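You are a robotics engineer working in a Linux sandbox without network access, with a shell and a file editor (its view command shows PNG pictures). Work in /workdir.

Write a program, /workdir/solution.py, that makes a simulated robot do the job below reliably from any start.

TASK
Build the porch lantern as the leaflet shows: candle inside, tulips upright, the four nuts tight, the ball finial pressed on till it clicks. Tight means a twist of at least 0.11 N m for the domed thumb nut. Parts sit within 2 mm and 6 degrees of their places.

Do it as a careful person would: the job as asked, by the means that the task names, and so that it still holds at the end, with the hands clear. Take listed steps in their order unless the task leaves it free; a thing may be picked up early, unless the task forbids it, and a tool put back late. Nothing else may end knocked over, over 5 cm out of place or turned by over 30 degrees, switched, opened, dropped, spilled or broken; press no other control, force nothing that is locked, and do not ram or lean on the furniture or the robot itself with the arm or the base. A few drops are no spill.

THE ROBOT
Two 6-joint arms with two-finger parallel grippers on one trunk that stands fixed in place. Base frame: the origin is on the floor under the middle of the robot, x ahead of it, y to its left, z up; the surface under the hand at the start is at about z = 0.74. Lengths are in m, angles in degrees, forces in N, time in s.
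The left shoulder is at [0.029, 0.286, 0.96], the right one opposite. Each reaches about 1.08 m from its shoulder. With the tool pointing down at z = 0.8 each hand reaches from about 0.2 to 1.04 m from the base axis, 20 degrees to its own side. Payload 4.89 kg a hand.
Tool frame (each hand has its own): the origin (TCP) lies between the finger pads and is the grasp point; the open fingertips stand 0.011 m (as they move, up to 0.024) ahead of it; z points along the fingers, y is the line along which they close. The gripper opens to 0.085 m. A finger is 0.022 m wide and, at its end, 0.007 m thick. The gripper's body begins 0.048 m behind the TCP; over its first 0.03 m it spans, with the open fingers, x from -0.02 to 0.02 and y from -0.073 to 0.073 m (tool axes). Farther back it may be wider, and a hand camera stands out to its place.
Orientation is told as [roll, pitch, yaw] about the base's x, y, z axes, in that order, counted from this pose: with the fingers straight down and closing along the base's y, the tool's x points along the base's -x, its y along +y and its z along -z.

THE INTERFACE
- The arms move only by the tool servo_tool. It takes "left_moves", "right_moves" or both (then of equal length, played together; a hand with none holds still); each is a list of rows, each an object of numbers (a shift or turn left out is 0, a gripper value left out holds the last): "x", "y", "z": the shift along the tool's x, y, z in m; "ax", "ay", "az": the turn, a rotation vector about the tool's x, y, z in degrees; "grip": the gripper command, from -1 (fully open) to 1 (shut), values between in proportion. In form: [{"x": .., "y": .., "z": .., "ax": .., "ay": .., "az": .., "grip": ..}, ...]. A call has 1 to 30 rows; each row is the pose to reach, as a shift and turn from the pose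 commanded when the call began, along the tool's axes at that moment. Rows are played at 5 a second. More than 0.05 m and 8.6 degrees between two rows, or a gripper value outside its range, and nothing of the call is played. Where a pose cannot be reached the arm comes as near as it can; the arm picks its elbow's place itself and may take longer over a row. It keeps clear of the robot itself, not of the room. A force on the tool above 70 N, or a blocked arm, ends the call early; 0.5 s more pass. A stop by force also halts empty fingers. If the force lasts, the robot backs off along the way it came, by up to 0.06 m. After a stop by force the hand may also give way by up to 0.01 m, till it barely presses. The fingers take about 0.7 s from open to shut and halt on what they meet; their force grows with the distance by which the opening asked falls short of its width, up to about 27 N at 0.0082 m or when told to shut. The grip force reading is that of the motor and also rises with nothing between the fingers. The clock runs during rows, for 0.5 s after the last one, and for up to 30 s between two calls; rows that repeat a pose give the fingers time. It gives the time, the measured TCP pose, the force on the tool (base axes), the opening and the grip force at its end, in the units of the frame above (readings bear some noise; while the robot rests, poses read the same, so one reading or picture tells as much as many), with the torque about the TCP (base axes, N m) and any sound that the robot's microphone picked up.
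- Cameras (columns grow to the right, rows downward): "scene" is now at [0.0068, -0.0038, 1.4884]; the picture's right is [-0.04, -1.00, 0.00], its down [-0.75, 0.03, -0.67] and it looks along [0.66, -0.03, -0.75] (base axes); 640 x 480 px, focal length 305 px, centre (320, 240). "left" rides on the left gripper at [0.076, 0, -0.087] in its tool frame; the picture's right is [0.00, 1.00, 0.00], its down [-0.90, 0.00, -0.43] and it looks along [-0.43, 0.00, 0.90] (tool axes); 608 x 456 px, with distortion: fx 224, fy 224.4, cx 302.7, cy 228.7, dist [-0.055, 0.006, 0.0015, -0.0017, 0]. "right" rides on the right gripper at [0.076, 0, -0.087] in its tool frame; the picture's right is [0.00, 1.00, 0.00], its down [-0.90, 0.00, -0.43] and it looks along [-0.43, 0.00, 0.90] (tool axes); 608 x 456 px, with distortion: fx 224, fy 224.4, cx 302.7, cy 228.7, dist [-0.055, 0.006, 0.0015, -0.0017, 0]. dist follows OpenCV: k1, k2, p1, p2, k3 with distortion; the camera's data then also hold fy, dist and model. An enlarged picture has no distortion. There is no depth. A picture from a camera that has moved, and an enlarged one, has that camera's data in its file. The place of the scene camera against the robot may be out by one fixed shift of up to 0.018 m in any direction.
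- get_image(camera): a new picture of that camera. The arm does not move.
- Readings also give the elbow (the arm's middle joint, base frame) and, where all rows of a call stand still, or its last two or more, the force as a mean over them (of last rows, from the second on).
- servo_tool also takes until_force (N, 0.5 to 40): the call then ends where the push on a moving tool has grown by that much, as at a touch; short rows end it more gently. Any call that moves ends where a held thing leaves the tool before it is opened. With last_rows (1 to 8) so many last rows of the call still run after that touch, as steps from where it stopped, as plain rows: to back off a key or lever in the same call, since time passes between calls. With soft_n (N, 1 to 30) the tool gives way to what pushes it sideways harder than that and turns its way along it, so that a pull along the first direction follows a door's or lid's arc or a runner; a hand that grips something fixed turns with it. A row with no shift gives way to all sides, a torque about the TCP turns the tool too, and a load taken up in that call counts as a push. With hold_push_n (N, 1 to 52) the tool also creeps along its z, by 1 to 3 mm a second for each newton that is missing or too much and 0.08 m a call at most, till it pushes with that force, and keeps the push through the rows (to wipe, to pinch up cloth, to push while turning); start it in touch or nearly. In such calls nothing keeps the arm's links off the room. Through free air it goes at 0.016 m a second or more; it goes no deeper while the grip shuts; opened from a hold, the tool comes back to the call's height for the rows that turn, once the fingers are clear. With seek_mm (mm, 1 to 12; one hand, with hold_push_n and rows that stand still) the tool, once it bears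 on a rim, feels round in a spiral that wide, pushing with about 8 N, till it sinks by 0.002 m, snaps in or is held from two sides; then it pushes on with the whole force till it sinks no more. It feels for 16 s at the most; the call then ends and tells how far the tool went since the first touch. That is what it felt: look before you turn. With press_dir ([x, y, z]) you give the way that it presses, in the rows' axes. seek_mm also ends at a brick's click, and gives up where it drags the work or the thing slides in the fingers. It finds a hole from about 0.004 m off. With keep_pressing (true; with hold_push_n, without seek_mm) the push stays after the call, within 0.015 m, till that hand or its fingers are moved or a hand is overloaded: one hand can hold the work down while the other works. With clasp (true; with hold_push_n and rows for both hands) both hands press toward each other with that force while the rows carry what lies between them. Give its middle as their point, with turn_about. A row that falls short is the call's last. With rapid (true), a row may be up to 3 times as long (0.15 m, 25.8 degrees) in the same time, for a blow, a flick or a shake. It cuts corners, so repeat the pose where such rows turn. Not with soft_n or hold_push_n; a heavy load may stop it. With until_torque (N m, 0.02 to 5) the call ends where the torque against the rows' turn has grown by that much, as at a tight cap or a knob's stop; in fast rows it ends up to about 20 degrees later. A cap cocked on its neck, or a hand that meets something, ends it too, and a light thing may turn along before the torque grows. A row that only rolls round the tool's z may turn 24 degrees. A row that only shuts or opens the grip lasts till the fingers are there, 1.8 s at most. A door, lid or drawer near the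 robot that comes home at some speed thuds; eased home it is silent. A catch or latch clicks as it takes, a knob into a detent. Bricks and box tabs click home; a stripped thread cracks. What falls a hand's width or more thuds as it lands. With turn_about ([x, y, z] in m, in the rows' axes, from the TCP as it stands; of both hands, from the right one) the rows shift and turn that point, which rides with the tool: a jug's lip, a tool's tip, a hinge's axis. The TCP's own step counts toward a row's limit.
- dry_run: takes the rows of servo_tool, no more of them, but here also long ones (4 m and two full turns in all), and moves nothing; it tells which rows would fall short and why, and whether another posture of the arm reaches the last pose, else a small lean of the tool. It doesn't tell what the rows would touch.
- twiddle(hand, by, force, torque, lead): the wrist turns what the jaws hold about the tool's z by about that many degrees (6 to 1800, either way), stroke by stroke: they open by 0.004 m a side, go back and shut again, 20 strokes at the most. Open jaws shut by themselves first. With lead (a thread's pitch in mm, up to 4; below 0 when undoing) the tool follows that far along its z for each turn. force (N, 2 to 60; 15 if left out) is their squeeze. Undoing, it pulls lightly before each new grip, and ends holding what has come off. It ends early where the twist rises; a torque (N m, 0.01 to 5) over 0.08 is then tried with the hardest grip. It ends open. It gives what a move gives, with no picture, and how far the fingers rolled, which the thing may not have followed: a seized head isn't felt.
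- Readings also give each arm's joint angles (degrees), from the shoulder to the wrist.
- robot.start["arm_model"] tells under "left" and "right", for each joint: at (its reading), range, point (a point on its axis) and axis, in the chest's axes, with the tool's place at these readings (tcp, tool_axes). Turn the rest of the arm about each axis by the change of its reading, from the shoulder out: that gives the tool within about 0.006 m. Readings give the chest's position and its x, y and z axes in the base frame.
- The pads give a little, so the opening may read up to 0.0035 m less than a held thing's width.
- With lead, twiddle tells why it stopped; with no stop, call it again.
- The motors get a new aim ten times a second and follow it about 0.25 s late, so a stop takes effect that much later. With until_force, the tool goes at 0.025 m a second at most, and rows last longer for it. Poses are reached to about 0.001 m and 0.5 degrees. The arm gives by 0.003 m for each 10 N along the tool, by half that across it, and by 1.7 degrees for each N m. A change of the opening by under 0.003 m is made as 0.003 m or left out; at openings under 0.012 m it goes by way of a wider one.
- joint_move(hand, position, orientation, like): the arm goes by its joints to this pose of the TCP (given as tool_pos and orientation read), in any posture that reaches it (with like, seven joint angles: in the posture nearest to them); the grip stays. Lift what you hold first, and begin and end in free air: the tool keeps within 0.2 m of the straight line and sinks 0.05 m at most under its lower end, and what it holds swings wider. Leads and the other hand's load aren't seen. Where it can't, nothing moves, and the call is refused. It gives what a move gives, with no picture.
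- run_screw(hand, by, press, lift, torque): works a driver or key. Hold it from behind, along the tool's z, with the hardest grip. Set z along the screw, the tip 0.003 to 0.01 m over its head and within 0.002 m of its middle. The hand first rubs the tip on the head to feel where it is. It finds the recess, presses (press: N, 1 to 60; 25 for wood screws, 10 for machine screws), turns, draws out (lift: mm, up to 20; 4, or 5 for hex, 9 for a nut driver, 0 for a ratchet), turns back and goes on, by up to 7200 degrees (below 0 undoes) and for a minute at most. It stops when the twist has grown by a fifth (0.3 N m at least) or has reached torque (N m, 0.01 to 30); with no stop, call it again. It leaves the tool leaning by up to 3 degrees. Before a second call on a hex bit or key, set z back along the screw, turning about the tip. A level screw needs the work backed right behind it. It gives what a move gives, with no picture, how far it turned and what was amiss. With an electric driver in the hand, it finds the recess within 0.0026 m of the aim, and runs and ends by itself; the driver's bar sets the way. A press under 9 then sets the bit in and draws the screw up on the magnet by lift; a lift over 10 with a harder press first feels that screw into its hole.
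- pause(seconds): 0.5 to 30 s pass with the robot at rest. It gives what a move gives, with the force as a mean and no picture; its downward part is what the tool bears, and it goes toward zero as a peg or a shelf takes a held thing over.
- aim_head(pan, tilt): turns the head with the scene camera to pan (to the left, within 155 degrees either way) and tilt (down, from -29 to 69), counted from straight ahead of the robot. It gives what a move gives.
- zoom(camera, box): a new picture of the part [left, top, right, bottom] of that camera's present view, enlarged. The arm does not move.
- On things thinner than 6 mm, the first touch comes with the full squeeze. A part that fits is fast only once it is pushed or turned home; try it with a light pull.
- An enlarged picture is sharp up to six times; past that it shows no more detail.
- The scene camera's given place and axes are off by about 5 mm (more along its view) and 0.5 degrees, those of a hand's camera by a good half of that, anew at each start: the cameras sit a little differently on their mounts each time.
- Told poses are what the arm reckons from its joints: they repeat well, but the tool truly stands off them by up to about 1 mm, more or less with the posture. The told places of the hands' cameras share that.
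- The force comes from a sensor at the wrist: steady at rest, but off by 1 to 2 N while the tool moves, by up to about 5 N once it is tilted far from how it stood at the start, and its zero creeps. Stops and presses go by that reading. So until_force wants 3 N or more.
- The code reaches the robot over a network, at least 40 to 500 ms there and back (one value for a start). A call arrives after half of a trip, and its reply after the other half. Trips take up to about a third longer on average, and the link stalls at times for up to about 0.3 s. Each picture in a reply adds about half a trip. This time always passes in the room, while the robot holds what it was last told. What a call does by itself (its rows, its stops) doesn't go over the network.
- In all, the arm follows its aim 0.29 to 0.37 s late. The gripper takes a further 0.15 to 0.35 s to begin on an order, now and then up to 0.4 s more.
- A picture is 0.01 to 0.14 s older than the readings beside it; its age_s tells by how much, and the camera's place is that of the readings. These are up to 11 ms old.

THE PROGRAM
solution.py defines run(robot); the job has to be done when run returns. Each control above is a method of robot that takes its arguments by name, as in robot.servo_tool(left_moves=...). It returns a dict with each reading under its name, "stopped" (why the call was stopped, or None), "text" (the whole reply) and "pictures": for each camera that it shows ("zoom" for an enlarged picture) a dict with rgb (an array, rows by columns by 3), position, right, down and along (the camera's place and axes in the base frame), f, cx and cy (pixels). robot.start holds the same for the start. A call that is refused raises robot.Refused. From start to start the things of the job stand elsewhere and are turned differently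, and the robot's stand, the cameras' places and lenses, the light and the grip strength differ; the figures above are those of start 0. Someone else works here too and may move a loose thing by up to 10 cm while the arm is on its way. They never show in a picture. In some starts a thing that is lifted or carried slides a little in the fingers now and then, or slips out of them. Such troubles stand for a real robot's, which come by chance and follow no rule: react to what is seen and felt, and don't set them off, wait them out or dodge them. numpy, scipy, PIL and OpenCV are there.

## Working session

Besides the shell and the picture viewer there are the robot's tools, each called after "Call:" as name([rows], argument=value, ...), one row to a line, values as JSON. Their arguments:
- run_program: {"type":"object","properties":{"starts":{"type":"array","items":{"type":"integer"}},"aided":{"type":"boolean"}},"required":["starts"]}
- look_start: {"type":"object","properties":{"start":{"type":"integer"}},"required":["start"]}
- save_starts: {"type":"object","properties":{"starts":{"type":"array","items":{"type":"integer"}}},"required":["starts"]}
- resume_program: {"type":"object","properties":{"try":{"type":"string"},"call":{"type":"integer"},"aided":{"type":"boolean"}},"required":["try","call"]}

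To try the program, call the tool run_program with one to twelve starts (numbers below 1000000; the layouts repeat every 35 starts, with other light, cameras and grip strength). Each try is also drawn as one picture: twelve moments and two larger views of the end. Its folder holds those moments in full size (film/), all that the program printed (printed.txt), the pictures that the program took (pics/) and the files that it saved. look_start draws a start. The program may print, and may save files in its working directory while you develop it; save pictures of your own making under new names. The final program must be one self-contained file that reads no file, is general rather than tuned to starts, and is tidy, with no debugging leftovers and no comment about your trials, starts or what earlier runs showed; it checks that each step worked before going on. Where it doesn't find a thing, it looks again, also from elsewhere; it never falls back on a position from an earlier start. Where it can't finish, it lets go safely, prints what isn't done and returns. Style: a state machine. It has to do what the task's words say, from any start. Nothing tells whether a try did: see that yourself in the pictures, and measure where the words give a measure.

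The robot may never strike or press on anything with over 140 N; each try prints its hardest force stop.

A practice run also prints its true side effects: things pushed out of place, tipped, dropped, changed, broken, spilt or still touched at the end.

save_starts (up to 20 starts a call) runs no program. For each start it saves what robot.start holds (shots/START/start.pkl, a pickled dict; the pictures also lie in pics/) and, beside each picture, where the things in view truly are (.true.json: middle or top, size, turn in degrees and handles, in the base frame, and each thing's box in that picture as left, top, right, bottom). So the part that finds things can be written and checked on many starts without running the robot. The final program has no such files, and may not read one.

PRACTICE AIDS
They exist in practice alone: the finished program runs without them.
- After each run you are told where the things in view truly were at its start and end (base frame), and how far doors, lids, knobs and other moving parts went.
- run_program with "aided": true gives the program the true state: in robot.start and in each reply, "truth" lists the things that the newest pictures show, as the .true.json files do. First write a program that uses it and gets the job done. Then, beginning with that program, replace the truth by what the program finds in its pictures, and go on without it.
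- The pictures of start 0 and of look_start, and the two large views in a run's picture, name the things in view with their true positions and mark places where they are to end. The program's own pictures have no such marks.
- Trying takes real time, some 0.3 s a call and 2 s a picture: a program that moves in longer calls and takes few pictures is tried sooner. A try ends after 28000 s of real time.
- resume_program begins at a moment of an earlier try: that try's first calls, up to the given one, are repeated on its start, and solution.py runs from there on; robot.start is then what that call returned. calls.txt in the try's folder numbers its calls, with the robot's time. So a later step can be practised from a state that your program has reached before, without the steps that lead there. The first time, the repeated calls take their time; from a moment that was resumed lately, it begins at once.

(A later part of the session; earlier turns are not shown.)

Call:
run_program(starts=[57,58,59,61,62,63,65], aided=true)

```text
start 57: the program ran to its end; ended at 2644 s after 1091 calls; force stops 0; side effects: none; picture: runs/037_start57/film.png
truly, at the start (base frame, m): lantern base middle [0.554, -0.05, 0.828], turned 180.0 degrees; candle holder middle [0.497, -0.33, 0.758], turned 162.0 degrees; battery candle middle [0.42, 0.026, 0.776], turned 110.0 degrees; grooved corner post middle [0.595, 0.08, 0.809], turned -90.0 degrees; tulip panel middle [0.57, -0.2, 0.807], turned -90.0 degrees; grooved corner post middle [0.675, 0.08, 0.809], turned -90.0 degrees; tulip panel middle [0.615, -0.2, 0.807], turned -90.0 degrees; grooved corner post middle [0.595, 0.14, 0.809], turned 0.0 degrees; tulip panel middle [0.66, -0.2, 0.807], turned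 -90.0 degrees; grooved corner post middle [0.675, 0.14, 0.809], turned 0.0 degrees; tulip panel middle [0.705, -0.2, 0.807], turned -90.0 degrees; lantern top frame middle [0.67, 0.255, 0.766], turned -90.0 degrees; lantern roof middle [0.758, -0.362, 0.779], turned -41.0 degrees; domed thumb nut middle [0.538, -0.245, 0.756], turned -53.0 degrees; domed thumb nut middle [0.669, 0.018, 0.756], turned 45.0 degrees; domed thumb nut middle [0.548, 0.136, 0.756], turned 80.0 degrees
truly, at the end (base frame, m): lantern base middle [0.554, -0.05, 0.828], turned -180.0 degrees; candle holder middle [0.554, -0.05, 0.776], turned -36.0 degrees; battery candle middle [0.554, -0.05, 0.801], turned 45.0 degrees; grooved corner post middle [0.604, 0.0, 0.827], turned 180.0 degrees; tulip panel middle [0.605, -0.05, 0.828], turned -89.0 degrees; grooved corner post middle [0.504, 0.0, 0.827], turned -89.0 degrees; tulip panel middle [0.555, -0.1, 0.828], turned -180.0 degrees; grooved corner post middle [0.605, -0.1, 0.827], turned 90.0 degrees; tulip panel middle [0.555, 0.0, 0.828], turned -180.0 degrees; grooved corner post middle [0.504, -0.1, 0.827], turned 1.0 degrees; tulip panel middle [0.504, -0.05, 0.828], turned -90.0 degrees; lantern top frame middle [0.554, -0.05, 0.892], turned -89.0 degrees; lantern roof middle [0.645, -0.436, 0.778], turned 177.0 degrees; domed thumb nut middle [0.538, -0.245, 0.756], turned -53.0 degrees; domed thumb nut middle [0.669, 0.018, 0.756], turned 45.0 degrees; domed thumb nut middle [0.549, -0.214, 0.759], turned 143.0 degrees
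ok but nut edge6 call 569 3.0
FAIL nut near10 call 714 6
22 trials, 1 failed

start 58: the program ran to its end; ended at 2609 s after 1041 calls; force stops 0; side effects: none; picture: runs/037_start58/film.png
truly, at the start (base frame, m): lantern base middle [0.361, 0.052, 0.828], turned -80.0 degrees; candle holder middle [0.438, -0.264, 0.758], turned -22.0 degrees; battery candle middle [0.25, -0.213, 0.78], turned -90.0 degrees; grooved corner post middle [0.395, 0.18, 0.809], turned -90.0 degrees; tulip panel middle [0.37, -0.1, 0.807], turned -90.0 degrees; grooved corner post middle [0.475, 0.18, 0.809], turned -90.0 degrees; tulip panel middle [0.415, -0.1, 0.807], turned -90.0 degrees; grooved corner post middle [0.395, 0.24, 0.809], turned 0.0 degrees; tulip panel middle [0.46, -0.1, 0.807], turned -90.0 degrees; grooved corner post middle [0.475, 0.24, 0.809], turned 0.0 degrees; tulip panel middle [0.505, -0.1, 0.807], turned -90.0 degrees; lantern top frame middle [0.47, 0.355, 0.766], turned -90.0 degrees; lantern roof middle [0.526, -0.315, 0.78], turned -169.0 degrees; domed thumb nut middle [0.247, 0.15, 0.756], turned -40.0 degrees; domed thumb nut middle [0.298, 0.266, 0.756], turned -23.0 degrees; domed thumb nut middle [0.362, 0.417, 0.756], turned -131.0 degrees
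truly, at the end (base frame, m): lantern base middle [0.361, 0.052, 0.828], turned -80.0 degrees; candle holder middle [0.361, 0.052, 0.776], turned -106.0 degrees; grooved corner post middle [0.401, 0.11, 0.827], turned -170.0 degrees; tulip panel middle [0.409, 0.061, 0.828], turned -80.0 degrees; grooved corner post middle [0.302, 0.093, 0.827], turned -80.0 degrees; tulip panel middle [0.37, 0.003, 0.828], turned -170.0 degrees; grooved corner post middle [0.418, 0.012, 0.827], turned 100.0 degrees; tulip panel middle [0.351, 0.102, 0.828], turned -170.0 degrees; grooved corner post middle [0.32, -0.006, 0.827], turned 11.0 degrees; tulip panel middle [0.311, 0.044, 0.828], turned -80.0 degrees; lantern top frame middle [0.36, 0.052, 0.892], turned -79.0 degrees; lantern roof middle [0.383, -0.318, 0.78], turned -41.0 degrees; domed thumb nut middle [0.339, 0.403, 0.756], turned -34.0 degrees; domed thumb nut middle [0.298, 0.266, 0.756], turned -23.0 degrees; domed thumb nut middle [0.439, -0.148, 0.756], turned 109.0 degrees; domed thumb nut middle [0.572, 0.343, 0.747], turned 45.0 degrees
ok but finial near13 call 504 2.5
18 trials, 0 failed

start 59: the program ran to its end; ended at 2615 s after 1043 calls; force stops 0; side effects: none; picture: runs/037_start59/film.png
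truly, at the start (base frame, m): lantern base middle [0.442, 0.038, 0.828], turned -112.0 degrees; candle holder middle [0.382, -0.331, 0.758], turned 179.0 degrees; battery candle middle [0.304, -0.153, 0.78], turned 139.0 degrees; grooved corner post middle [0.447, 0.159, 0.809], turned -91.0 degrees; tulip panel middle [0.416, -0.121, 0.807], turned -91.0 degrees; grooved corner post middle [0.527, 0.157, 0.809], turned -91.0 degrees; tulip panel middle [0.461, -0.122, 0.807], turned -91.0 degrees; grooved corner post middle [0.448, 0.219, 0.809], turned -1.0 degrees; tulip panel middle [0.506, -0.123, 0.807], turned -91.0 degrees; grooved corner post middle [0.528, 0.217, 0.809], turned -1.0 degrees; tulip panel middle [0.551, -0.123, 0.807], turned -91.0 degrees; lantern top frame middle [0.526, 0.332, 0.766], turned -91.0 degrees; lantern roof middle [0.57, -0.321, 0.78], turned -151.0 degrees; domed thumb nut middle [0.322, -0.026, 0.756], turned 27.0 degrees; domed thumb nut middle [0.334, 0.332, 0.756], turned 46.0 degrees; domed thumb nut middle [0.319, 0.205, 0.756], turned -159.0 degrees
truly, at the end (base frame, m): lantern base middle [0.442, 0.038, 0.828], turned -112.0 degrees; battery candle middle [0.442, 0.037, 0.801], turned 79.0 degrees; grooved corner post middle [0.507, 0.066, 0.827], turned 158.0 degrees; tulip panel middle [0.489, 0.02, 0.828], turned -112.0 degrees; grooved corner post middle [0.414, 0.103, 0.827], turned -112.0 degrees; tulip panel middle [0.461, 0.084, 0.828], turned 158.0 degrees; grooved corner post middle [0.47, -0.027, 0.827], turned 70.0 degrees; tulip panel middle [0.423, -0.009, 0.828], turned 158.0 degrees; grooved corner post middle [0.377, 0.01, 0.827], turned -22.0 degrees; tulip panel middle [0.395, 0.056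, 0.828], turned -112.0 degrees; lantern top frame middle [0.442, 0.038, 0.892], turned -112.0 degrees; lantern roof middle [0.627, -0.138, 0.777], turned -125.0 degrees; domed thumb nut middle [0.323, -0.093, 0.756], turned -136.0 degrees; domed thumb nut middle [0.556, 0.369, 0.759], turned -12.0 degrees; domed thumb nut middle [0.319, 0.205, 0.756], turned -159.0 degrees; domed thumb nut middle [0.313, 0.286, 0.756], turned -179.0 degrees
ok but finial laid call 495 4.0
ok but nut near7 call 642 2.5
18 trials, 0 failed

start 61: the program ran to its end; ended at 2629 s after 987 calls; force stops 0; side effects: none; picture: runs/037_start61/film.png
truly, at the start (base frame, m): lantern base middle [0.309, 0.054, 0.828], turned 170.0 degrees; candle holder middle [0.424, -0.309, 0.758], turned 78.0 degrees; battery candle middle [0.328, -0.218, 0.78], turned -72.0 degrees; grooved corner post middle [0.395, 0.18, 0.809], turned -90.0 degrees; tulip panel middle [0.37, -0.1, 0.807], turned -90.0 degrees; grooved corner post middle [0.475, 0.18, 0.809], turned -90.0 degrees; tulip panel middle [0.415, -0.1, 0.807], turned -90.0 degrees; grooved corner post middle [0.395, 0.24, 0.809], turned 0.0 degrees; tulip panel middle [0.46, -0.1, 0.807], turned -90.0 degrees; grooved corner post middle [0.475, 0.24, 0.809], turned 0.0 degrees; tulip panel middle [0.505, -0.1, 0.807], turned -90.0 degrees; lantern top frame middle [0.47, 0.355, 0.766], turned -90.0 degrees; lantern roof middle [0.541, -0.246, 0.78], turned 169.0 degrees; domed thumb nut middle [0.445, 0.13, 0.756], turned -136.0 degrees; domed thumb nut middle [0.514, 0.159, 0.756], turned -80.0 degrees; domed thumb nut middle [0.266, 0.181, 0.756], turned 159.0 degrees
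truly, at the end (base frame, m): lantern base middle [0.309, 0.054, 0.828], turned 169.0 degrees; grooved corner post middle [0.367, 0.094, 0.827], turned 169.0 degrees; tulip panel middle [0.358, 0.045, 0.828], turned -101.0 degrees; grooved corner post middle [0.269, 0.112, 0.827], turned -100.0 degrees; tulip panel middle [0.317, 0.104, 0.828], turned 169.0 degrees; grooved corner post middle [0.349, -0.005, 0.827], turned 79.0 degrees; tulip panel middle [0.299, 0.005, 0.828], turned 169.0 degrees; grooved corner post middle [0.25, 0.014, 0.827], turned -11.0 degrees; tulip panel middle [0.26, 0.063, 0.828], turned -101.0 degrees; lantern top frame middle [0.308, 0.053, 0.892], turned -101.0 degrees; lantern roof middle [0.578, -0.277, 0.777], turned 24.0 degrees; domed thumb nut middle [0.445, 0.13, 0.756], turned -136.0 degrees; domed thumb nut middle [0.514, 0.159, 0.756], turned -80.0 degrees; domed thumb nut middle [0.503, -0.248, 0.756], turned 91.0 degrees; ball finial middle [0.291, 0.161, 0.759], turned 166.0 degrees; folded red t-shirt middle [0.58, 0.586, 0.771], turned -89.0 degrees
19 trials, 0 failed

start 62: the program ran to its end; ended at 2654 s after 1067 calls; force stops 0; side effects: none; picture: runs/037_start62/film.png
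truly, at the start (base frame, m): lantern base middle [0.519, 0.105, 0.828], turned -157.0 degrees; candle holder middle [0.389, -0.18, 0.758], turned 123.0 degrees; battery candle middle [0.315, -0.065, 0.78], turned -81.0 degrees; grooved corner post middle [0.453, 0.238, 0.809], turned -90.0 degrees; tulip panel middle [0.428, -0.042, 0.807], turned -90.0 degrees; grooved corner post middle [0.533, 0.238, 0.809], turned -90.0 degrees; tulip panel middle [0.473, -0.042, 0.807], turned -90.0 degrees; grooved corner post middle [0.453, 0.298, 0.809], turned 0.0 degrees; tulip panel middle [0.518, -0.042, 0.807], turned -90.0 degrees; grooved corner post middle [0.533, 0.298, 0.809], turned 0.0 degrees; tulip panel middle [0.563, -0.042, 0.807], turned -90.0 degrees; lantern top frame middle [0.528, 0.413, 0.766], turned -90.0 degrees; lantern roof middle [0.616, -0.243, 0.779], turned -24.0 degrees; domed thumb nut middle [0.421, 0.236, 0.756], turned -94.0 degrees; domed thumb nut middle [0.414, 0.386, 0.756], turned -54.0 degrees; domed thumb nut middle [0.332, 0.171, 0.756], turned 129.0 degrees
truly, at the end (base frame, m): lantern base middle [0.519, 0.105, 0.828], turned -158.0 degrees; grooved corner post middle [0.546, 0.17, 0.827], turned -158.0 degrees; tulip panel middle [0.565, 0.124, 0.828], turned -68.0 degrees; grooved corner post middle [0.453, 0.132, 0.827], turned -67.0 degrees; tulip panel middle [0.538, 0.059, 0.828], turned -158.0 degrees; grooved corner post middle [0.584, 0.078, 0.827], turned 112.0 degrees; tulip panel middle [0.5, 0.152, 0.828], turned -158.0 degrees; grooved corner post middle [0.492, 0.04, 0.827], turned 22.0 degrees; tulip panel middle [0.473, 0.086, 0.828], turned -68.0 degrees; lantern top frame middle [0.519, 0.105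, 0.892], turned -68.0 degrees; lantern roof middle [0.398, 0.269, 0.78], turned 65.0 degrees; domed thumb nut middle [0.393, 0.057, 0.759], turned 65.0 degrees; domed thumb nut middle [0.414, 0.386, 0.756], turned -54.0 degrees; domed thumb nut middle [0.332, 0.171, 0.756], turned 129.0 degrees; domed thumb nut middle [0.271, 0.176, 0.747], turned 135.0 degrees; ball finial middle [0.38, -0.021, 0.759], turned -27.0 degrees
ok but nut near9 call 604 3.5
ok but finial edge5 call 815 3.0
18 trials, 0 failed

start 63: the program ran to its end; ended at 2627 s after 1069 calls; force stops 0; side effects: none; picture: runs/037_start63/film.png
truly, at the start (base frame, m): lantern base middle [0.539, 0.076, 0.828], turned -90.0 degrees; candle holder middle [0.419, -0.225, 0.758], turned 54.0 degrees; battery candle middle [0.365, -0.141, 0.78], turned 17.0 degrees; grooved corner post middle [0.499, 0.196, 0.809], turned -90.0 degrees; tulip panel middle [0.474, -0.084, 0.807], turned -90.0 degrees; grooved corner post middle [0.579, 0.196, 0.809], turned -90.0 degrees; tulip panel middle [0.519, -0.084, 0.807], turned -90.0 degrees; grooved corner post middle [0.499, 0.256, 0.809], turned 0.0 degrees; tulip panel middle [0.564, -0.084, 0.807], turned -90.0 degrees; grooved corner post middle [0.579, 0.256, 0.809], turned 0.0 degrees; tulip panel middle [0.609, -0.084, 0.807], turned -90.0 degrees; lantern top frame middle [0.573, 0.371, 0.766], turned -90.0 degrees; lantern roof middle [0.576, -0.278, 0.78], turned 93.0 degrees; domed thumb nut middle [0.373, 0.163, 0.756], turned 64.0 degrees; domed thumb nut middle [0.36, 0.1, 0.756], turned -89.0 degrees; domed thumb nut middle [0.359, 0.01, 0.756], turned -144.0 degrees
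truly, at the end (base frame, m): lantern base middle [0.539, 0.076, 0.828], turned -90.0 degrees; battery candle middle [0.539, 0.076, 0.801], turned 72.0 degrees; grooved corner post middle [0.589, 0.126, 0.827], turned -180.0 degrees; tulip panel middle [0.589, 0.076, 0.828], turned -90.0 degrees; grooved corner post middle [0.489, 0.026, 0.827], turned 0.0 degrees; tulip panel middle [0.539, 0.026, 0.828], turned -180.0 degrees; grooved corner post middle [0.589, 0.026, 0.827], turned 89.0 degrees; tulip panel middle [0.538, 0.125, 0.828], turned -180.0 degrees; grooved corner post middle [0.488, 0.126, 0.827], turned -90.0 degrees; tulip panel middle [0.488, 0.075, 0.828], turned -90.0 degrees; lantern top frame middle [0.539, 0.076, 0.892], turned -90.0 degrees; lantern roof middle [0.693, -0.004, 0.762], turned -115.0 degrees; domed thumb nut middle [0.645, 0.383, 0.756], turned 150.0 degrees; domed thumb nut middle [0.511, 0.242, 0.759], turned -123.0 degrees; domed thumb nut middle [0.381, -0.352, 0.747], turned 60.0 degrees; domed thumb nut middle [0.312, 0.304, 0.747], turned 13.0 degrees
FAIL nut edge4 call 504 6
FAIL nut edge-1 call 670 3
FAIL nut near6 call 750 6
25 trials, 3 failed

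start 65: the program ran to its end; ended at 2616 s after 1075 calls; force stops 0; side effects: none; picture: runs/037_start65/film.png
truly, at the start (base frame, m): lantern base middle [0.369, -0.038, 0.828], turned -93.0 degrees; candle holder middle [0.365, -0.349, 0.758], turned 149.0 degrees; battery candle middle [0.272, -0.313, 0.78], turned -151.0 degrees; grooved corner post middle [0.397, 0.091, 0.809], turned -91.0 degrees; tulip panel middle [0.366, -0.189, 0.807], turned -91.0 degrees; grooved corner post middle [0.477, 0.089, 0.809], turned -91.0 degrees; tulip panel middle [0.411, -0.19, 0.807], turned -91.0 degrees; grooved corner post middle [0.399, 0.151, 0.809], turned -1.0 degrees; tulip panel middle [0.456, -0.191, 0.807], turned -91.0 degrees; grooved corner post middle [0.479, 0.149, 0.809], turned -1.0 degrees; tulip panel middle [0.501, -0.192, 0.807], turned -91.0 degrees; lantern top frame middle [0.476, 0.264, 0.766], turned -91.0 degrees; lantern roof middle [0.551, -0.355, 0.779], turned 70.0 degrees; domed thumb nut middle [0.25, -0.188, 0.756], turned -92.0 degrees; domed thumb nut middle [0.334, 0.15, 0.756], turned 48.0 degrees; domed thumb nut middle [0.251, 0.218, 0.756], turned -168.0 degrees
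truly, at the end (base frame, m): lantern base middle [0.369, -0.038, 0.828], turned -93.0 degrees; grooved corner post middle [0.422, 0.009, 0.827], turned 177.0 degrees; tulip panel middle [0.42, -0.041, 0.828], turned -93.0 degrees; grooved corner post middle [0.317, -0.086, 0.827], turned -3.0 degrees; tulip panel middle [0.372, 0.011, 0.828], turned 177.0 degrees; grooved corner post middle [0.417, -0.091, 0.827], turned 87.0 degrees; tulip panel middle [0.367, -0.089, 0.828], turned 177.0 degrees; grooved corner post middle [0.322, 0.014, 0.827], turned -93.0 degrees; tulip panel middle [0.319, -0.036, 0.828], turned -93.0 degrees; lantern top frame middle [0.369, -0.039, 0.892], turned -93.0 degrees; lantern roof middle [0.401, -0.28, 0.78], turned 79.0 degrees; domed thumb nut middle [0.25, -0.188, 0.756], turned -92.0 degrees; domed thumb nut middle [0.375, 0.253, 0.756], turned 58.0 degrees; domed thumb nut middle [0.568, -0.241, 0.747], turned 33.0 degrees; domed thumb nut middle [0.575, 0.17, 0.747], turned 83.0 degrees; ball finial middle [0.325, 0.183, 0.764], turned 82.0 degrees
ok but nut edge-2 call 897 4.0
ok but finial edge5 call 992 4.0
17 trials, 0 failed
```

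```bash
cd /workdir; ls; ls src dev; wc -l src/*
```

```text
build.sh
dev
ed.py
mont.py
pics
res.sh
runs
shots
solution.py
src
start0
tidy.py
tmp
tr.py
tr2.py
dev:
cal1.py
col.py
devlib.py
dims.py
dims2.py
e1.py
e10.py
e11.py
e2.py
e3.py
e4.py
e5.py
e6.py
e7.py
e8.py
e9.py
explib.py
fake.py
fx.py
mc.py
miss.py
off.py
r1.py
r2.py
s1.py
st1.py
t1.py
t2.py
t3.py
t4.py
t5.py
t6.py
t7.py
t8.py
t9.py
t_col.py
t_col2.py
t_edge.py
t_fall.py
t_flip.py
t_h.py
t_lf.py
t_lf2.py
t_lf3.py
t_s.py
t_slide.py
t_tul.py
t_wb.py
t_wb2.py
tally.py
tidyrun.py
u1.py
u2.py
u3.py
u4.py
u5.py
u6.py
u7.py
u8.py
v1.py
v2.py
v3.py
v4.py
v5.py
v6.py
v7.py
w1.py
w2.py
w3.py
w4.py
w5.py
w6.py
w7.py
w8.py
w9.py
x1.py

src:
0_head.py
a_geometry.py
b_shapes.py
c_vision.py
d_arm.py
e_bench.py
f_station.py
g_plan.py
h_job.py
    15 src/0_head.py
   158 src/a_geometry.py
   229 src/b_shapes.py
   378 src/c_vision.py
   353 src/d_arm.py
   443 src/e_bench.py
   226 src/f_station.py
   283 src/g_plan.py
   510 src/h_job.py
  2595 total
```

```bash
cd /workdir; cat dev/fake.py
```

```text
"""Kinematic dry run of the whole state machine on saved layouts (no vision, no physics)."""
exec(open("/workdir/dev/off.py").read())
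import time,random
NAMES={'lantern base':BASE,'candle holder':HOLDER,'battery candle':CANDLE,'grooved corner post':POST,'tulip panel':PANEL,'lantern top frame':FRAME,'lantern roof':ROOF,'domed thumb nut':NUT,'ball finial':FINIAL}
QUIET=[True]; LINES=[]
def note(*a,lead='  .'):
    t=' '.join([lead]+[str(x) for x in a]); LINES.append(t)
    if not QUIET[0]: print(t,flush=True)
def log(t): note(t,lead='#')
class Ref(Exception): pass
class Fake:
    Refused=Ref
    def __init__(s,n): s.start=pickle.load(open(f'/workdir/shots/{n}/start.pkl','rb')); s.rows=0; s.last={}
def layout(n,job,rng):
    seen={}
    for c in ('scene','left','right'):
        for t in json.load(open(f'/workdir/shots/{n}/pics/000_{c}.true.json'))['things']: seen[(t['name'],tuple(t['centre']))]=t
    T=list(seen.values()); b=job.bench
    fr=[t for t in T if 'frame' in t['name']][0]
    F=level(fr['centre'][0]*1000,fr['centre'][1]*1000,749,fr['yaw']+90); b.mat=F@MATOFF; b.leaflet=b.mat@LEAFOFF
    for t in T:
        sh=NAMES.get(t['name']); c=np.array(t['centre'])*1000
        if sh is BASE: b.base=level(c[0],c[1],749,t['yaw'])
        elif sh in SMALL: b.add(sh,shifted(resting(sh,LYING.get(sh,90),t['yaw']+90),(*c[:2],b.floor(c))))
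        elif sh: b.add(sh,level(c[0],c[1],761 if sh is FRAME else b.floor(c,-10),t['yaw']+(90*rng.integers(4) if sh is POST else 0)))
    for sh in KIT:
        while b.missing(sh)>0:
            p=apply(b.mat,(rng.uniform(-170,120),rng.uniform(-380,380),0)); p[2]=b.floor(p)
            P=shifted(resting(sh,LYING.get(sh,90) if sh in SMALL else 0,rng.uniform(0,360)),p)
            if Bodies([(sh.solids,P)]).clearance(Bodies(b.things()),30)>=18: b.add(sh,P)
_j=ck('024_start22',607) if glob.glob('/workdir/runs/024_start22/ck0607*') else load(sorted(glob.glob('/workdir/runs/024_start22/ck*'))[0])[0]
_j=load(sorted(glob.glob('/workdir/runs/024_start22/ck*'))[0])[0]
MATOFF=inverse(level(670,255,749,0))@_j.bench.mat; MATOFF[2,3]=0; LEAFOFF=inverse(_j.bench.mat)@_j.bench.leaflet
def play(self,poses,opening=None,**o):
    poses=list(poses); T=self.T; stop=None
    for P in poses:
        d,a=gap(T,P)
        if d>50 or a>8.6: raise Trouble(f'ROW TOO LONG {d:.0f} {a:.1f}')
        s=self.chain.solve(P)
        if s is None or not self.chain.allows(s[0],0): note('UNREACHABLE ROW',desc(P),lead='#'); break
        T=P; self.robot.rows+=1
    if o.get('until_force') and self.held and JOB[0].plan.slot:
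        j=JOB[0]; floor=j.over_seat({NUT:6,FINIAL:0 if o['until_force']>20 else 5}.get(j.slot.shape,0))
        if T[2,3]<floor[2,3]: T=floor; stop='force'
        if o['until_force']>20: self.heard='snap'
    self.readings[self.side+'_tool_pos']=T[:3,3]/1000
    self.readings[self.side+'_orientation']=Rotation.from_matrix(T[:3,:3]@DOWN.T).as_euler('xyz',degrees=True)
    if opening is not None: self.readings[self.side+'_opening']=(opening or JOB[0].plan.grip.width)/1000
    return stop
JOB=[None]
Arm.play=play; Arm.look=lambda s,p:type('V',(),{'blockers':[],'balance':lambda s,p:np.zeros(3,np.float32)})()
Station.measure=lambda s,v,t:v
Station.measure_held=Station.measure_both=Station.find_lantern=lambda *a:None
Station.measure_fitted=lambda s,arm,slot:Fit(s.bench.base@slot.T,1,99,1)
Bench.verify=lambda *a:None
Job.twist=lambda *a,**k:True
Job.strain=lambda *a,**k:0.14
def calibrate(views,shape,guess,c):
    if len(views)<6: note('FEW CAL VIEWS',len(views),lead='#')
    return c,guess
Bench.search_base=lambda s,*a:s.base
Bench.refine_mat=Bench.refine_leaflet=Bench.search=lambda *a:None
Station.find_mat=lambda s:None
def dry(n,seed=0,tweak=None):
    r=Fake(n); job=JOB[0]=Job(r); rng=np.random.default_rng(seed); LINES.clear(); layout(n,job,rng)
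    if tweak: tweak(job,rng)
    state=job.survey; t=time.time(); grasps=0
    while state:
        note(f'[{r.rows}] {state.__name__}',job.slot.shape.name if job.slot else '',job.plan.arm.side if job.plan else '',lead='')
        grasps+=state.__name__=='grasp'
        if grasps>70: log('LOOP'); break
        state=job.advance(state)
    bad=[l for l in LINES if l.startswith('#') and 'fitted' not in l and 'stands' not in l or 'SHORT' in l or ('] leave' in l and 'nut' not in l and 'finial' not in l)]
    print(n,seed,'base',desc(job.bench.base)[[0,1,5]].round(),'rows',r.rows,'grasps',grasps,f'{time.time()-t:.0f}s',*[b[:110] for b in bad[:6]+bad[6:][-1:]],sep=' | ',flush=True)
    return job
if __name__=='__main__':
    import warnings; warnings.simplefilter('ignore')
    if sys.argv[1]=='v': QUIET[0]=False; sys.argv.pop(1)
    for a in sys.argv[1:]: dry(*map(int,a.split(':')))
```

```bash
cd /workdir; cat src/0_head.py src/a_geometry.py src/b_shapes.py
```

```text
"""Builds the porch lantern. Lengths are in mm and angles in degrees, except at the robot's interface."""

import itertools
import math
from dataclasses import dataclass
from functools import cached_property, lru_cache

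import cv2
import numpy as np
from scipy.spatial import ConvexHull
from scipy.spatial.transform import Rotation


def log(text):
    print(text)
# ---------------------------------------------------------------- geometry (mm, degrees)

X, Y, Z = np.eye(3)


def turn(axis, angle=1.0):
    """Rotation matrix for a turn about an axis, by the angle times the axis' length."""
    return cv2.Rodrigues(np.radians(np.asarray(axis, float) * angle))[0]


def pose(place=(0, 0, 0), axes=None):
    out = np.eye(4)
    out[:3, 3] = place
    if axes is not None:
        out[:3, :3] = axes
    return out


def level(x, y, z, yaw=0.0):
    return pose((x, y, z), turn(Z, yaw))


def inverse(T):
    return pose(-T[:3, :3].T @ T[:3, 3], T[:3, :3].T)


def apply(T, points):
    return np.asarray(points, float) @ T[:3, :3].T + T[:3, 3]


def shifted(T, shift):
    return pose(T[:3, 3] + shift, T[:3, :3])


def moved(T, x=0.0, y=0.0, z=0.0):
    """The pose shifted along its own axes."""
    return T @ pose((x, y, z))


def unit(v):
    v = np.asarray(v, float)
    return v / np.sqrt((v * v).sum(axis=-1, keepdims=True) + 1e-24)


def norm(v):
    return math.hypot(*v)


def cross(a, b):
    return np.array([a[1] * b[2] - a[2] * b[1], a[2] * b[0] - a[0] * b[2], a[0] * b[1] - a[1] * b[0]], float)


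def rotvec(R):
    return Rotation.from_matrix(R).as_rotvec(degrees=True)


def angle_between(a, b):
    return math.degrees(math.atan2(norm(cross(a, b)), np.dot(a, b)))


def signed_angle(a, b, axis):
    """The turn about a unit axis that brings a in line with b."""
    return math.degrees(math.atan2(cross(a, b) @ axis, a @ b - (a @ axis) * (b @ axis)))


def yaw_of(T):
    return float(np.degrees(np.arctan2(T[1, 0], T[0, 0])))


def wrap(angle, period=360.0):
    return (angle + period / 2) % period - period / 2


def swing(a, b):
    """The smallest rotation that takes direction a to direction b."""
    axis = cross(a, b)
    if norm(axis) < 1e-9:
        axis = cross(a, X if abs(unit(a)[0]) < 0.9 else Y)
    return turn(axis, angle_between(a, b) / norm(axis))


def blend(A, B, share):
    step = rotvec(B[:3, :3] @ A[:3, :3].T)
    return pose(A[:3, 3] + share * (B[:3, 3] - A[:3, 3]), turn(step, share) @ A[:3, :3])


def gap(A, B):
    """Distance and angle between two poses."""
    return norm(A[:3, 3] - B[:3, 3]), norm(rotvec(A[:3, :3].T @ B[:3, :3]))


def rectangle(hx, hy, z, centre=(0, 0)):
    return np.array([(centre[0] + sx * hx, centre[1] + sy * hy, z)
                     for sx, sy in ((1, 1), (-1, 1), (-1, -1), (1, -1))], float)


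def circle(r, z, centre=(0, 0), count=16):
    a = np.arange(count) * 2 * np.pi / count
    return np.c_[centre[0] + r * np.cos(a), centre[1] + r * np.sin(a), np.full(count, float(z))]


class Solid:
    """A convex body."""

    def __init__(self, corners):
        self.corners = np.asarray(corners, float)
        planes = ConvexHull(self.corners).equations
        self.planes = planes[np.unique(planes.round(5), axis=0, return_index=True)[1]]

    def distance(self, points):
        """Distance of points from the body: exact over its faces, too small near its edges."""
        return (points @ self.planes[:, :3].T + self.planes[:, 3]).max(axis=-1)

    def hides(self, points, eye, grow):
        """Which points the body, grown by a margin, hides from the eye."""
        start = points @ self.planes[:, :3].T + self.planes[:, 3] - grow
        slope = (eye - points) @ self.planes[:, :3].T
        slope[np.abs(slope) < 1e-9] = 1e-9
        meet = -start / slope
        enter = np.where(slope < 0, meet, 0).max(axis=1)
        leave = np.where(slope > 0, meet, 1).min(axis=1)
        return np.maximum(enter, 0) < np.minimum(leave, 1)


def box(xs, ys, zs):
    return Solid([(x, y, z) for x in xs for y in ys for z in zs])


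class Bodies:
    """Convex bodies in their places, for measuring clearances; with a sweep, all the space that they pass."""

    def __init__(self, placed, sweep=None):
        self.items = [(apply(T, s.corners), s.planes[:, :3] @ T[:3, :3].T, T[:3, :3].T)
                      for solids, T in placed for s in solids]
        if sweep is not None:
            self.items = [(np.concatenate([corners, corners + sweep]), faces, np.concatenate([axes, [unit(sweep)]]))
                          for corners, faces, axes in self.items]
        self.low = np.array([c.min(axis=0) for c, _, _ in self.items]).reshape(-1, 3)
        self.high = np.array([c.max(axis=0) for c, _, _ in self.items]).reshape(-1, 3)

    def clearance(self, other, enough, least=-np.inf):
        """The smallest gap to the other bodies (negative in overlap), told up to `enough`."""
        rough = np.maximum(self.low[:, None] - other.high, other.low - self.high[:, None]).max(axis=2)
        best = enough
        for flat in np.argsort(rough, axis=None):
            i, j = divmod(flat, len(other.items))
            if rough[i, j] >= best or best < least:
                break
            (a, a_faces, a_axes), (b, b_faces, b_axes) = self.items[i], other.items[j]
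            p, q = a_axes[:, None], np.concatenate([b_axes, a_axes[3:]])
            across = (p[..., (1, 2, 0)] * q[:, (2, 0, 1)] - p[..., (2, 0, 1)] * q[:, (1, 2, 0)]).reshape(-1, 3)
            across = across[(across * across).sum(axis=1) > 0.002]
            axes = np.concatenate([a_faces, b_faces, unit(across), [unit(a.mean(axis=0) - b.mean(axis=0))]]).T
            on_a, on_b = a @ axes, b @ axes
            apart = np.maximum(on_a.min(axis=0) - on_b.max(axis=0), on_b.min(axis=0) - on_a.max(axis=0))
            best = min(best, max(apart.max(), rough[i, j]))
        return best

# ---------------------------------------------------------------- the parts of the kit

class Shape:
    """Edges, outlines and convex bodies of a part; its origin is the middle of its foot, z is up."""

    def __init__(self, name, colour, spin, shade=1.0):
        self.name = name
        self.colour = colour
        self.spin = spin        # the turn about z after which it looks the same; 0 if round
        self.shade = shade      # how much a change of brightness counts as an edge
        self.points, self.tangents = np.zeros((0, 3)), np.zeros((0, 3))
        self.flanks, self.balls, self.solids = [], [], []

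    def edge(self, points, tangents):
        self.points = np.r_[self.points, points]
        self.tangents = np.r_[self.tangents, np.broadcast_to(unit(tangents), points.shape)]

    def line(self, a, b, step):
        a, b = np.array(a, float), np.array(b, float)
        count = max(1, round(norm(b - a) / step))
        self.edge(a + np.outer((np.arange(count) + 0.5) / count, b - a), b - a)

    def loop(self, corners, step):
        for a, b in zip(corners, np.roll(corners, -1, axis=0)):
            self.line(a, b, step)

    def struts(self, lower, upper, step):
        for a, b in zip(lower, upper):
            self.line(a, b, step)

    def ring(self, r, z, count, centre=(0, 0)):
        self.edge(circle(r, z, centre, count), np.cross(Z, circle(1, 0, count=count)))

    def drum(self, r0, z0, r1, z1, count, centre=(0, 0)):
        """A cylinder or cone: a body with `count` samples on each side of its outline."""
        share = (np.arange(count) + 0.5) / max(count, 1)
        for s in share:
            self.flanks.append((*centre, r0 + s * (r1 - r0), z0 + s * (z1 - z0), r1 - r0, z1 - z0))
        self.solids.append(Solid(np.r_[circle(r0, z0, centre), circle(r1, z1, centre)]))

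    def ball(self, r, z):
        self.balls.append((r, z))
        rings = [circle(r * np.cos(a), z + r * np.sin(a), count=10) for a in np.radians([-75, -38, 0, 38, 75])]
        self.solids.append(Solid(np.concatenate(rings)))

    def samples(self, eye):
        """Points and tangents on all edges and on the outline as seen from the eye."""
        points, tangents = [self.points], [self.tangents]
        if self.flanks:
            cx, cy, r, z, dr, dz = np.array(self.flanks).T
            reach = np.maximum(np.hypot(eye[0] - cx, eye[1] - cy), 1e-6)
            cosine = (r + dr / dz * (eye[2] - z)) / reach
            for side in (-1, 1):
                a = np.arctan2(eye[1] - cy, eye[0] - cx) + side * np.arccos(np.clip(cosine, -1, 1))
                seen = np.abs(cosine) < 0.98
                points.append(np.c_[cx + r * np.cos(a), cy + r * np.sin(a), z][seen])
                tangents.append(unit(np.c_[dr * np.cos(a), dr * np.sin(a), dz])[seen])
        for r, z in self.balls:
            ray = eye - z * Z
            axes, ring = swing(Z, ray), circle(1, 0, count=36)
            near = r * r / norm(ray)
            points.append(z * Z + (ring * np.sqrt(r * r - near * near) + near * Z) @ axes.T)
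            tangents.append(np.cross(Z, ring) @ axes.T)
        return np.concatenate(points), np.concatenate(tangents)

    def add(self, other, T):
        """Takes in another part that stands upright at T."""
        self.edge(apply(T, other.points), other.tangents @ T[:3, :3].T)
        for cx, cy, r, z, dr, dz in other.flanks:
            self.flanks.append((*apply(T, (cx, cy, 0))[:2], r, z + T[2, 3], dr, dz))
        self.solids += [Solid(apply(T, solid.corners)) for solid in other.solids]

    @cached_property
    def filling(self):
        """Points spread through the part's volume."""
        low, high = self.corners.min(axis=0), self.corners.max(axis=0)
        points = low + (high - low) * (np.outer(np.arange(1, 2000), (0.8191725, 0.6710436, 0.5497005)) % 1)
        return points[np.min([solid.distance(points) for solid in self.solids], axis=0) < -0.5][:60]

    @cached_property
    def corners(self):
        return np.concatenate([solid.corners for solid in self.solids])

    @cached_property
    def middle(self):
        return (self.corners.min(axis=0) + self.corners.max(axis=0)) / 2

    @cached_property
    def radius(self):
        return float(np.linalg.norm(self.corners - self.middle, axis=1).max())


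MAT_HALF, MAT_THICKNESS = (154.5, 380.0), 8.0
RODS = rectangle(50, 50, 0)[:, :2]
PLATE, RECESS, ROD_TOP = 21.2, 3.0, 158.0
POST_LENGTH, PANEL_HEIGHT, FRAME_THICKNESS = 120.0, 116.0, 10.0


def make_base():
    s = Shape("base", "wood", 90)
    s.loop(rectangle(66.85, 66.85, PLATE), 5)
    s.loop(rectangle(67, 67, 3), 10)
    s.ring(22.85, PLATE, 28)
    s.solids.append(box((-67, 67), (-67, 67), (0, PLATE)))
    for rod in RODS:
        s.loop(rectangle(11.55, 11.55, PLATE, rod), 8)
        s.drum(2.4, PLATE, 2.4, ROD_TOP - 1, 16, rod)
    return s


def make_holder():
    s = Shape("holder", "brass", 0, shade=0.5)
    s.ring(21.9, 17.7, 48)
    s.ring(20.3, 17.7, 24)
    s.ring(21.9, 0.7, 48)
    s.drum(21.9, 0, 21.9, 17.7, 5)
    return s


def make_candle():
    s = Shape("candle", "wax", 0)
    s.ring(19, 1, 40)
    s.ring(19, 43, 40)
    s.ring(17.1, 45, 24)
    s.drum(19, 1, 19, 43, 12)
    s.drum(19, 43, 17.1, 45, 0)
    s.drum(3.6, 45, 3, 63, 0)
    return s


def make_post():
    """Its grooves open toward -x and -y."""
    s = Shape("post", "walnut", 360)
    h, g, d = 10.85, 3.1, 5.8
    for k, z, step in ((10.6, POST_LENGTH, 1.7), (h, 0.4, 2.7)):
        section = np.array([(k, k), (-k, k), (-k, g), (-d, g), (-d, -g), (-k, -g), (-k, -k),
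                            (-g, -k), (-g, -d), (g, -d), (g, -k), (k, -k)])
        s.loop(np.c_[section, np.full(len(section), z)], step)
    s.ring(3.1, POST_LENGTH, 12)
    s.struts(rectangle(h, h, 0), rectangle(h, h, POST_LENGTH), 7)
    s.solids.append(box((-h, h), (-h, h), (0.4, POST_LENGTH)))
    return s


def make_panel():
    """Its faces look along y."""
    s = Shape("panel", "wood", 180)
    s.loop(rectangle(43.5, 2.6, PANEL_HEIGHT), 3)
    s.loop(rectangle(43.5, 2.6, 0), 6)
    s.struts(rectangle(43.5, 2.6, 0), rectangle(43.5, 2.6, PANEL_HEIGHT), 7)
    s.solids.append(box((-43.5, 43.5), (-2.6, 2.6), (0, PANEL_HEIGHT)))
    return s


def make_frame():
    s = Shape("frame", "wood", 90)
    s.loop(rectangle(66.85, 66.85, FRAME_THICKNESS), 5)
    s.loop(rectangle(32, 32, FRAME_THICKNESS), 5)
    s.loop(rectangle(67, 67, 0), 10)
    s.loop(rectangle(32, 32, 0), 10)
    for rod in RODS:
        s.ring(3.2, FRAME_THICKNESS, 10, rod)
    for side in ((32, 67), (-67, -32)):
        s.solids += [box(side, (-67, 67), (0, FRAME_THICKNESS)), box((-67, 67), side, (0, FRAME_THICKNESS))]
    return s


def make_nut():
    s = Shape("nut", "brass", 0, shade=0.25)
    s.ring(8.1, 0, 32)
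    s.ring(8.1, 14.5, 16)
    s.ring(5.9, 18.9, 28)
    s.drum(8.1, 0, 8.1, 14.5, 12)
    s.drum(7.3, 14.5, 5.9, 18.9, 4)
    s.drum(5.0, 18.9, 1.0, 20.6, 0)
    return s


def make_roof():
    s = Shape("roof", "green", 90)
    s.loop(rectangle(38.9, 38.9, 8), 4)
    s.loop(rectangle(38.9, 38.9, 12.2), 4)
    s.struts(rectangle(38.9, 38.9, 12.2), rectangle(10.9, 10.9, 39.2), 6)
    s.ring(8.95, 53.2, 24)
    s.drum(8.95, 39.2, 8.95, 53.2, 5)
    s.drum(2.9, 53.2, 2.9, 62, 4)
    s.solids.append(Solid(np.r_[rectangle(38.9, 38.9, 8), rectangle(38.9, 38.9, 12.2), rectangle(10.9, 10.9, 39.2)]))
    s.solids.append(box((-31.3, 31.3), (-31.3, 31.3), (0, 8)))
    return s


def make_finial():
    s = Shape("finial", "brass", 0, shade=0.25)
    s.ring(8.4, 0, 32)
    s.ring(8.4, 9.3, 16)
    s.drum(8.4, 0, 8.4, 9.3, 8)
    s.ball(10.5, 18.5)
    return s


def make_mat():
    """Its origin is the middle of its top."""
    s = Shape("mat", "blue", 180, shade=0.3)
    s.loop(rectangle(*MAT_HALF, 0), 12)
    s.solids.append(box((-MAT_HALF[0], MAT_HALF[0]), (-MAT_HALF[1], MAT_HALF[1]), (-MAT_THICKNESS, 0)))
    return s


def make_leaflet():
    """A tent card with a printed grid; its origin is the middle of its front edge."""
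    s = Shape("leaflet", "paper", 360)
    face = np.array([(0, 210, 0), (148.5, 210, 257), (148.5, -210, 257), (0, -210, 0)], float)
    s.loop(face, 12)
    up = unit(face[1] - face[0])
    for height in (92.5, 180.5, 267):
        s.line(height * up - 200 * Y, height * up + 200 * Y, 12)
    for aside in (-101, -1, 99):
        s.line(92.5 * up + aside * Y, 267 * up + aside * Y, 8)
    s.solids.append(Solid(np.r_[face, face + 6 * X]))
    return s


MAT, LEAFLET = make_mat(), make_leaflet()
PANEL_RACK = [box((-35.5, 35.5), side, (0, 15.5)) for side in ((-11.5, -3), (3, 11.5))]
POST_PEG = [box((-3, 3), (-3, 3), (0, 16))]
FRAME_RESTS = [box(side, (-40.5, 40.5), (-12, 0)) for side in ((-60.5, -49.5), (49.5, 60.5))]
BASE, HOLDER, CANDLE, POST, PANEL = make_base(), make_holder(), make_candle(), make_post(), make_panel()
FRAME, NUT, ROOF, FINIAL = make_frame(), make_nut(), make_roof(), make_finial()
```

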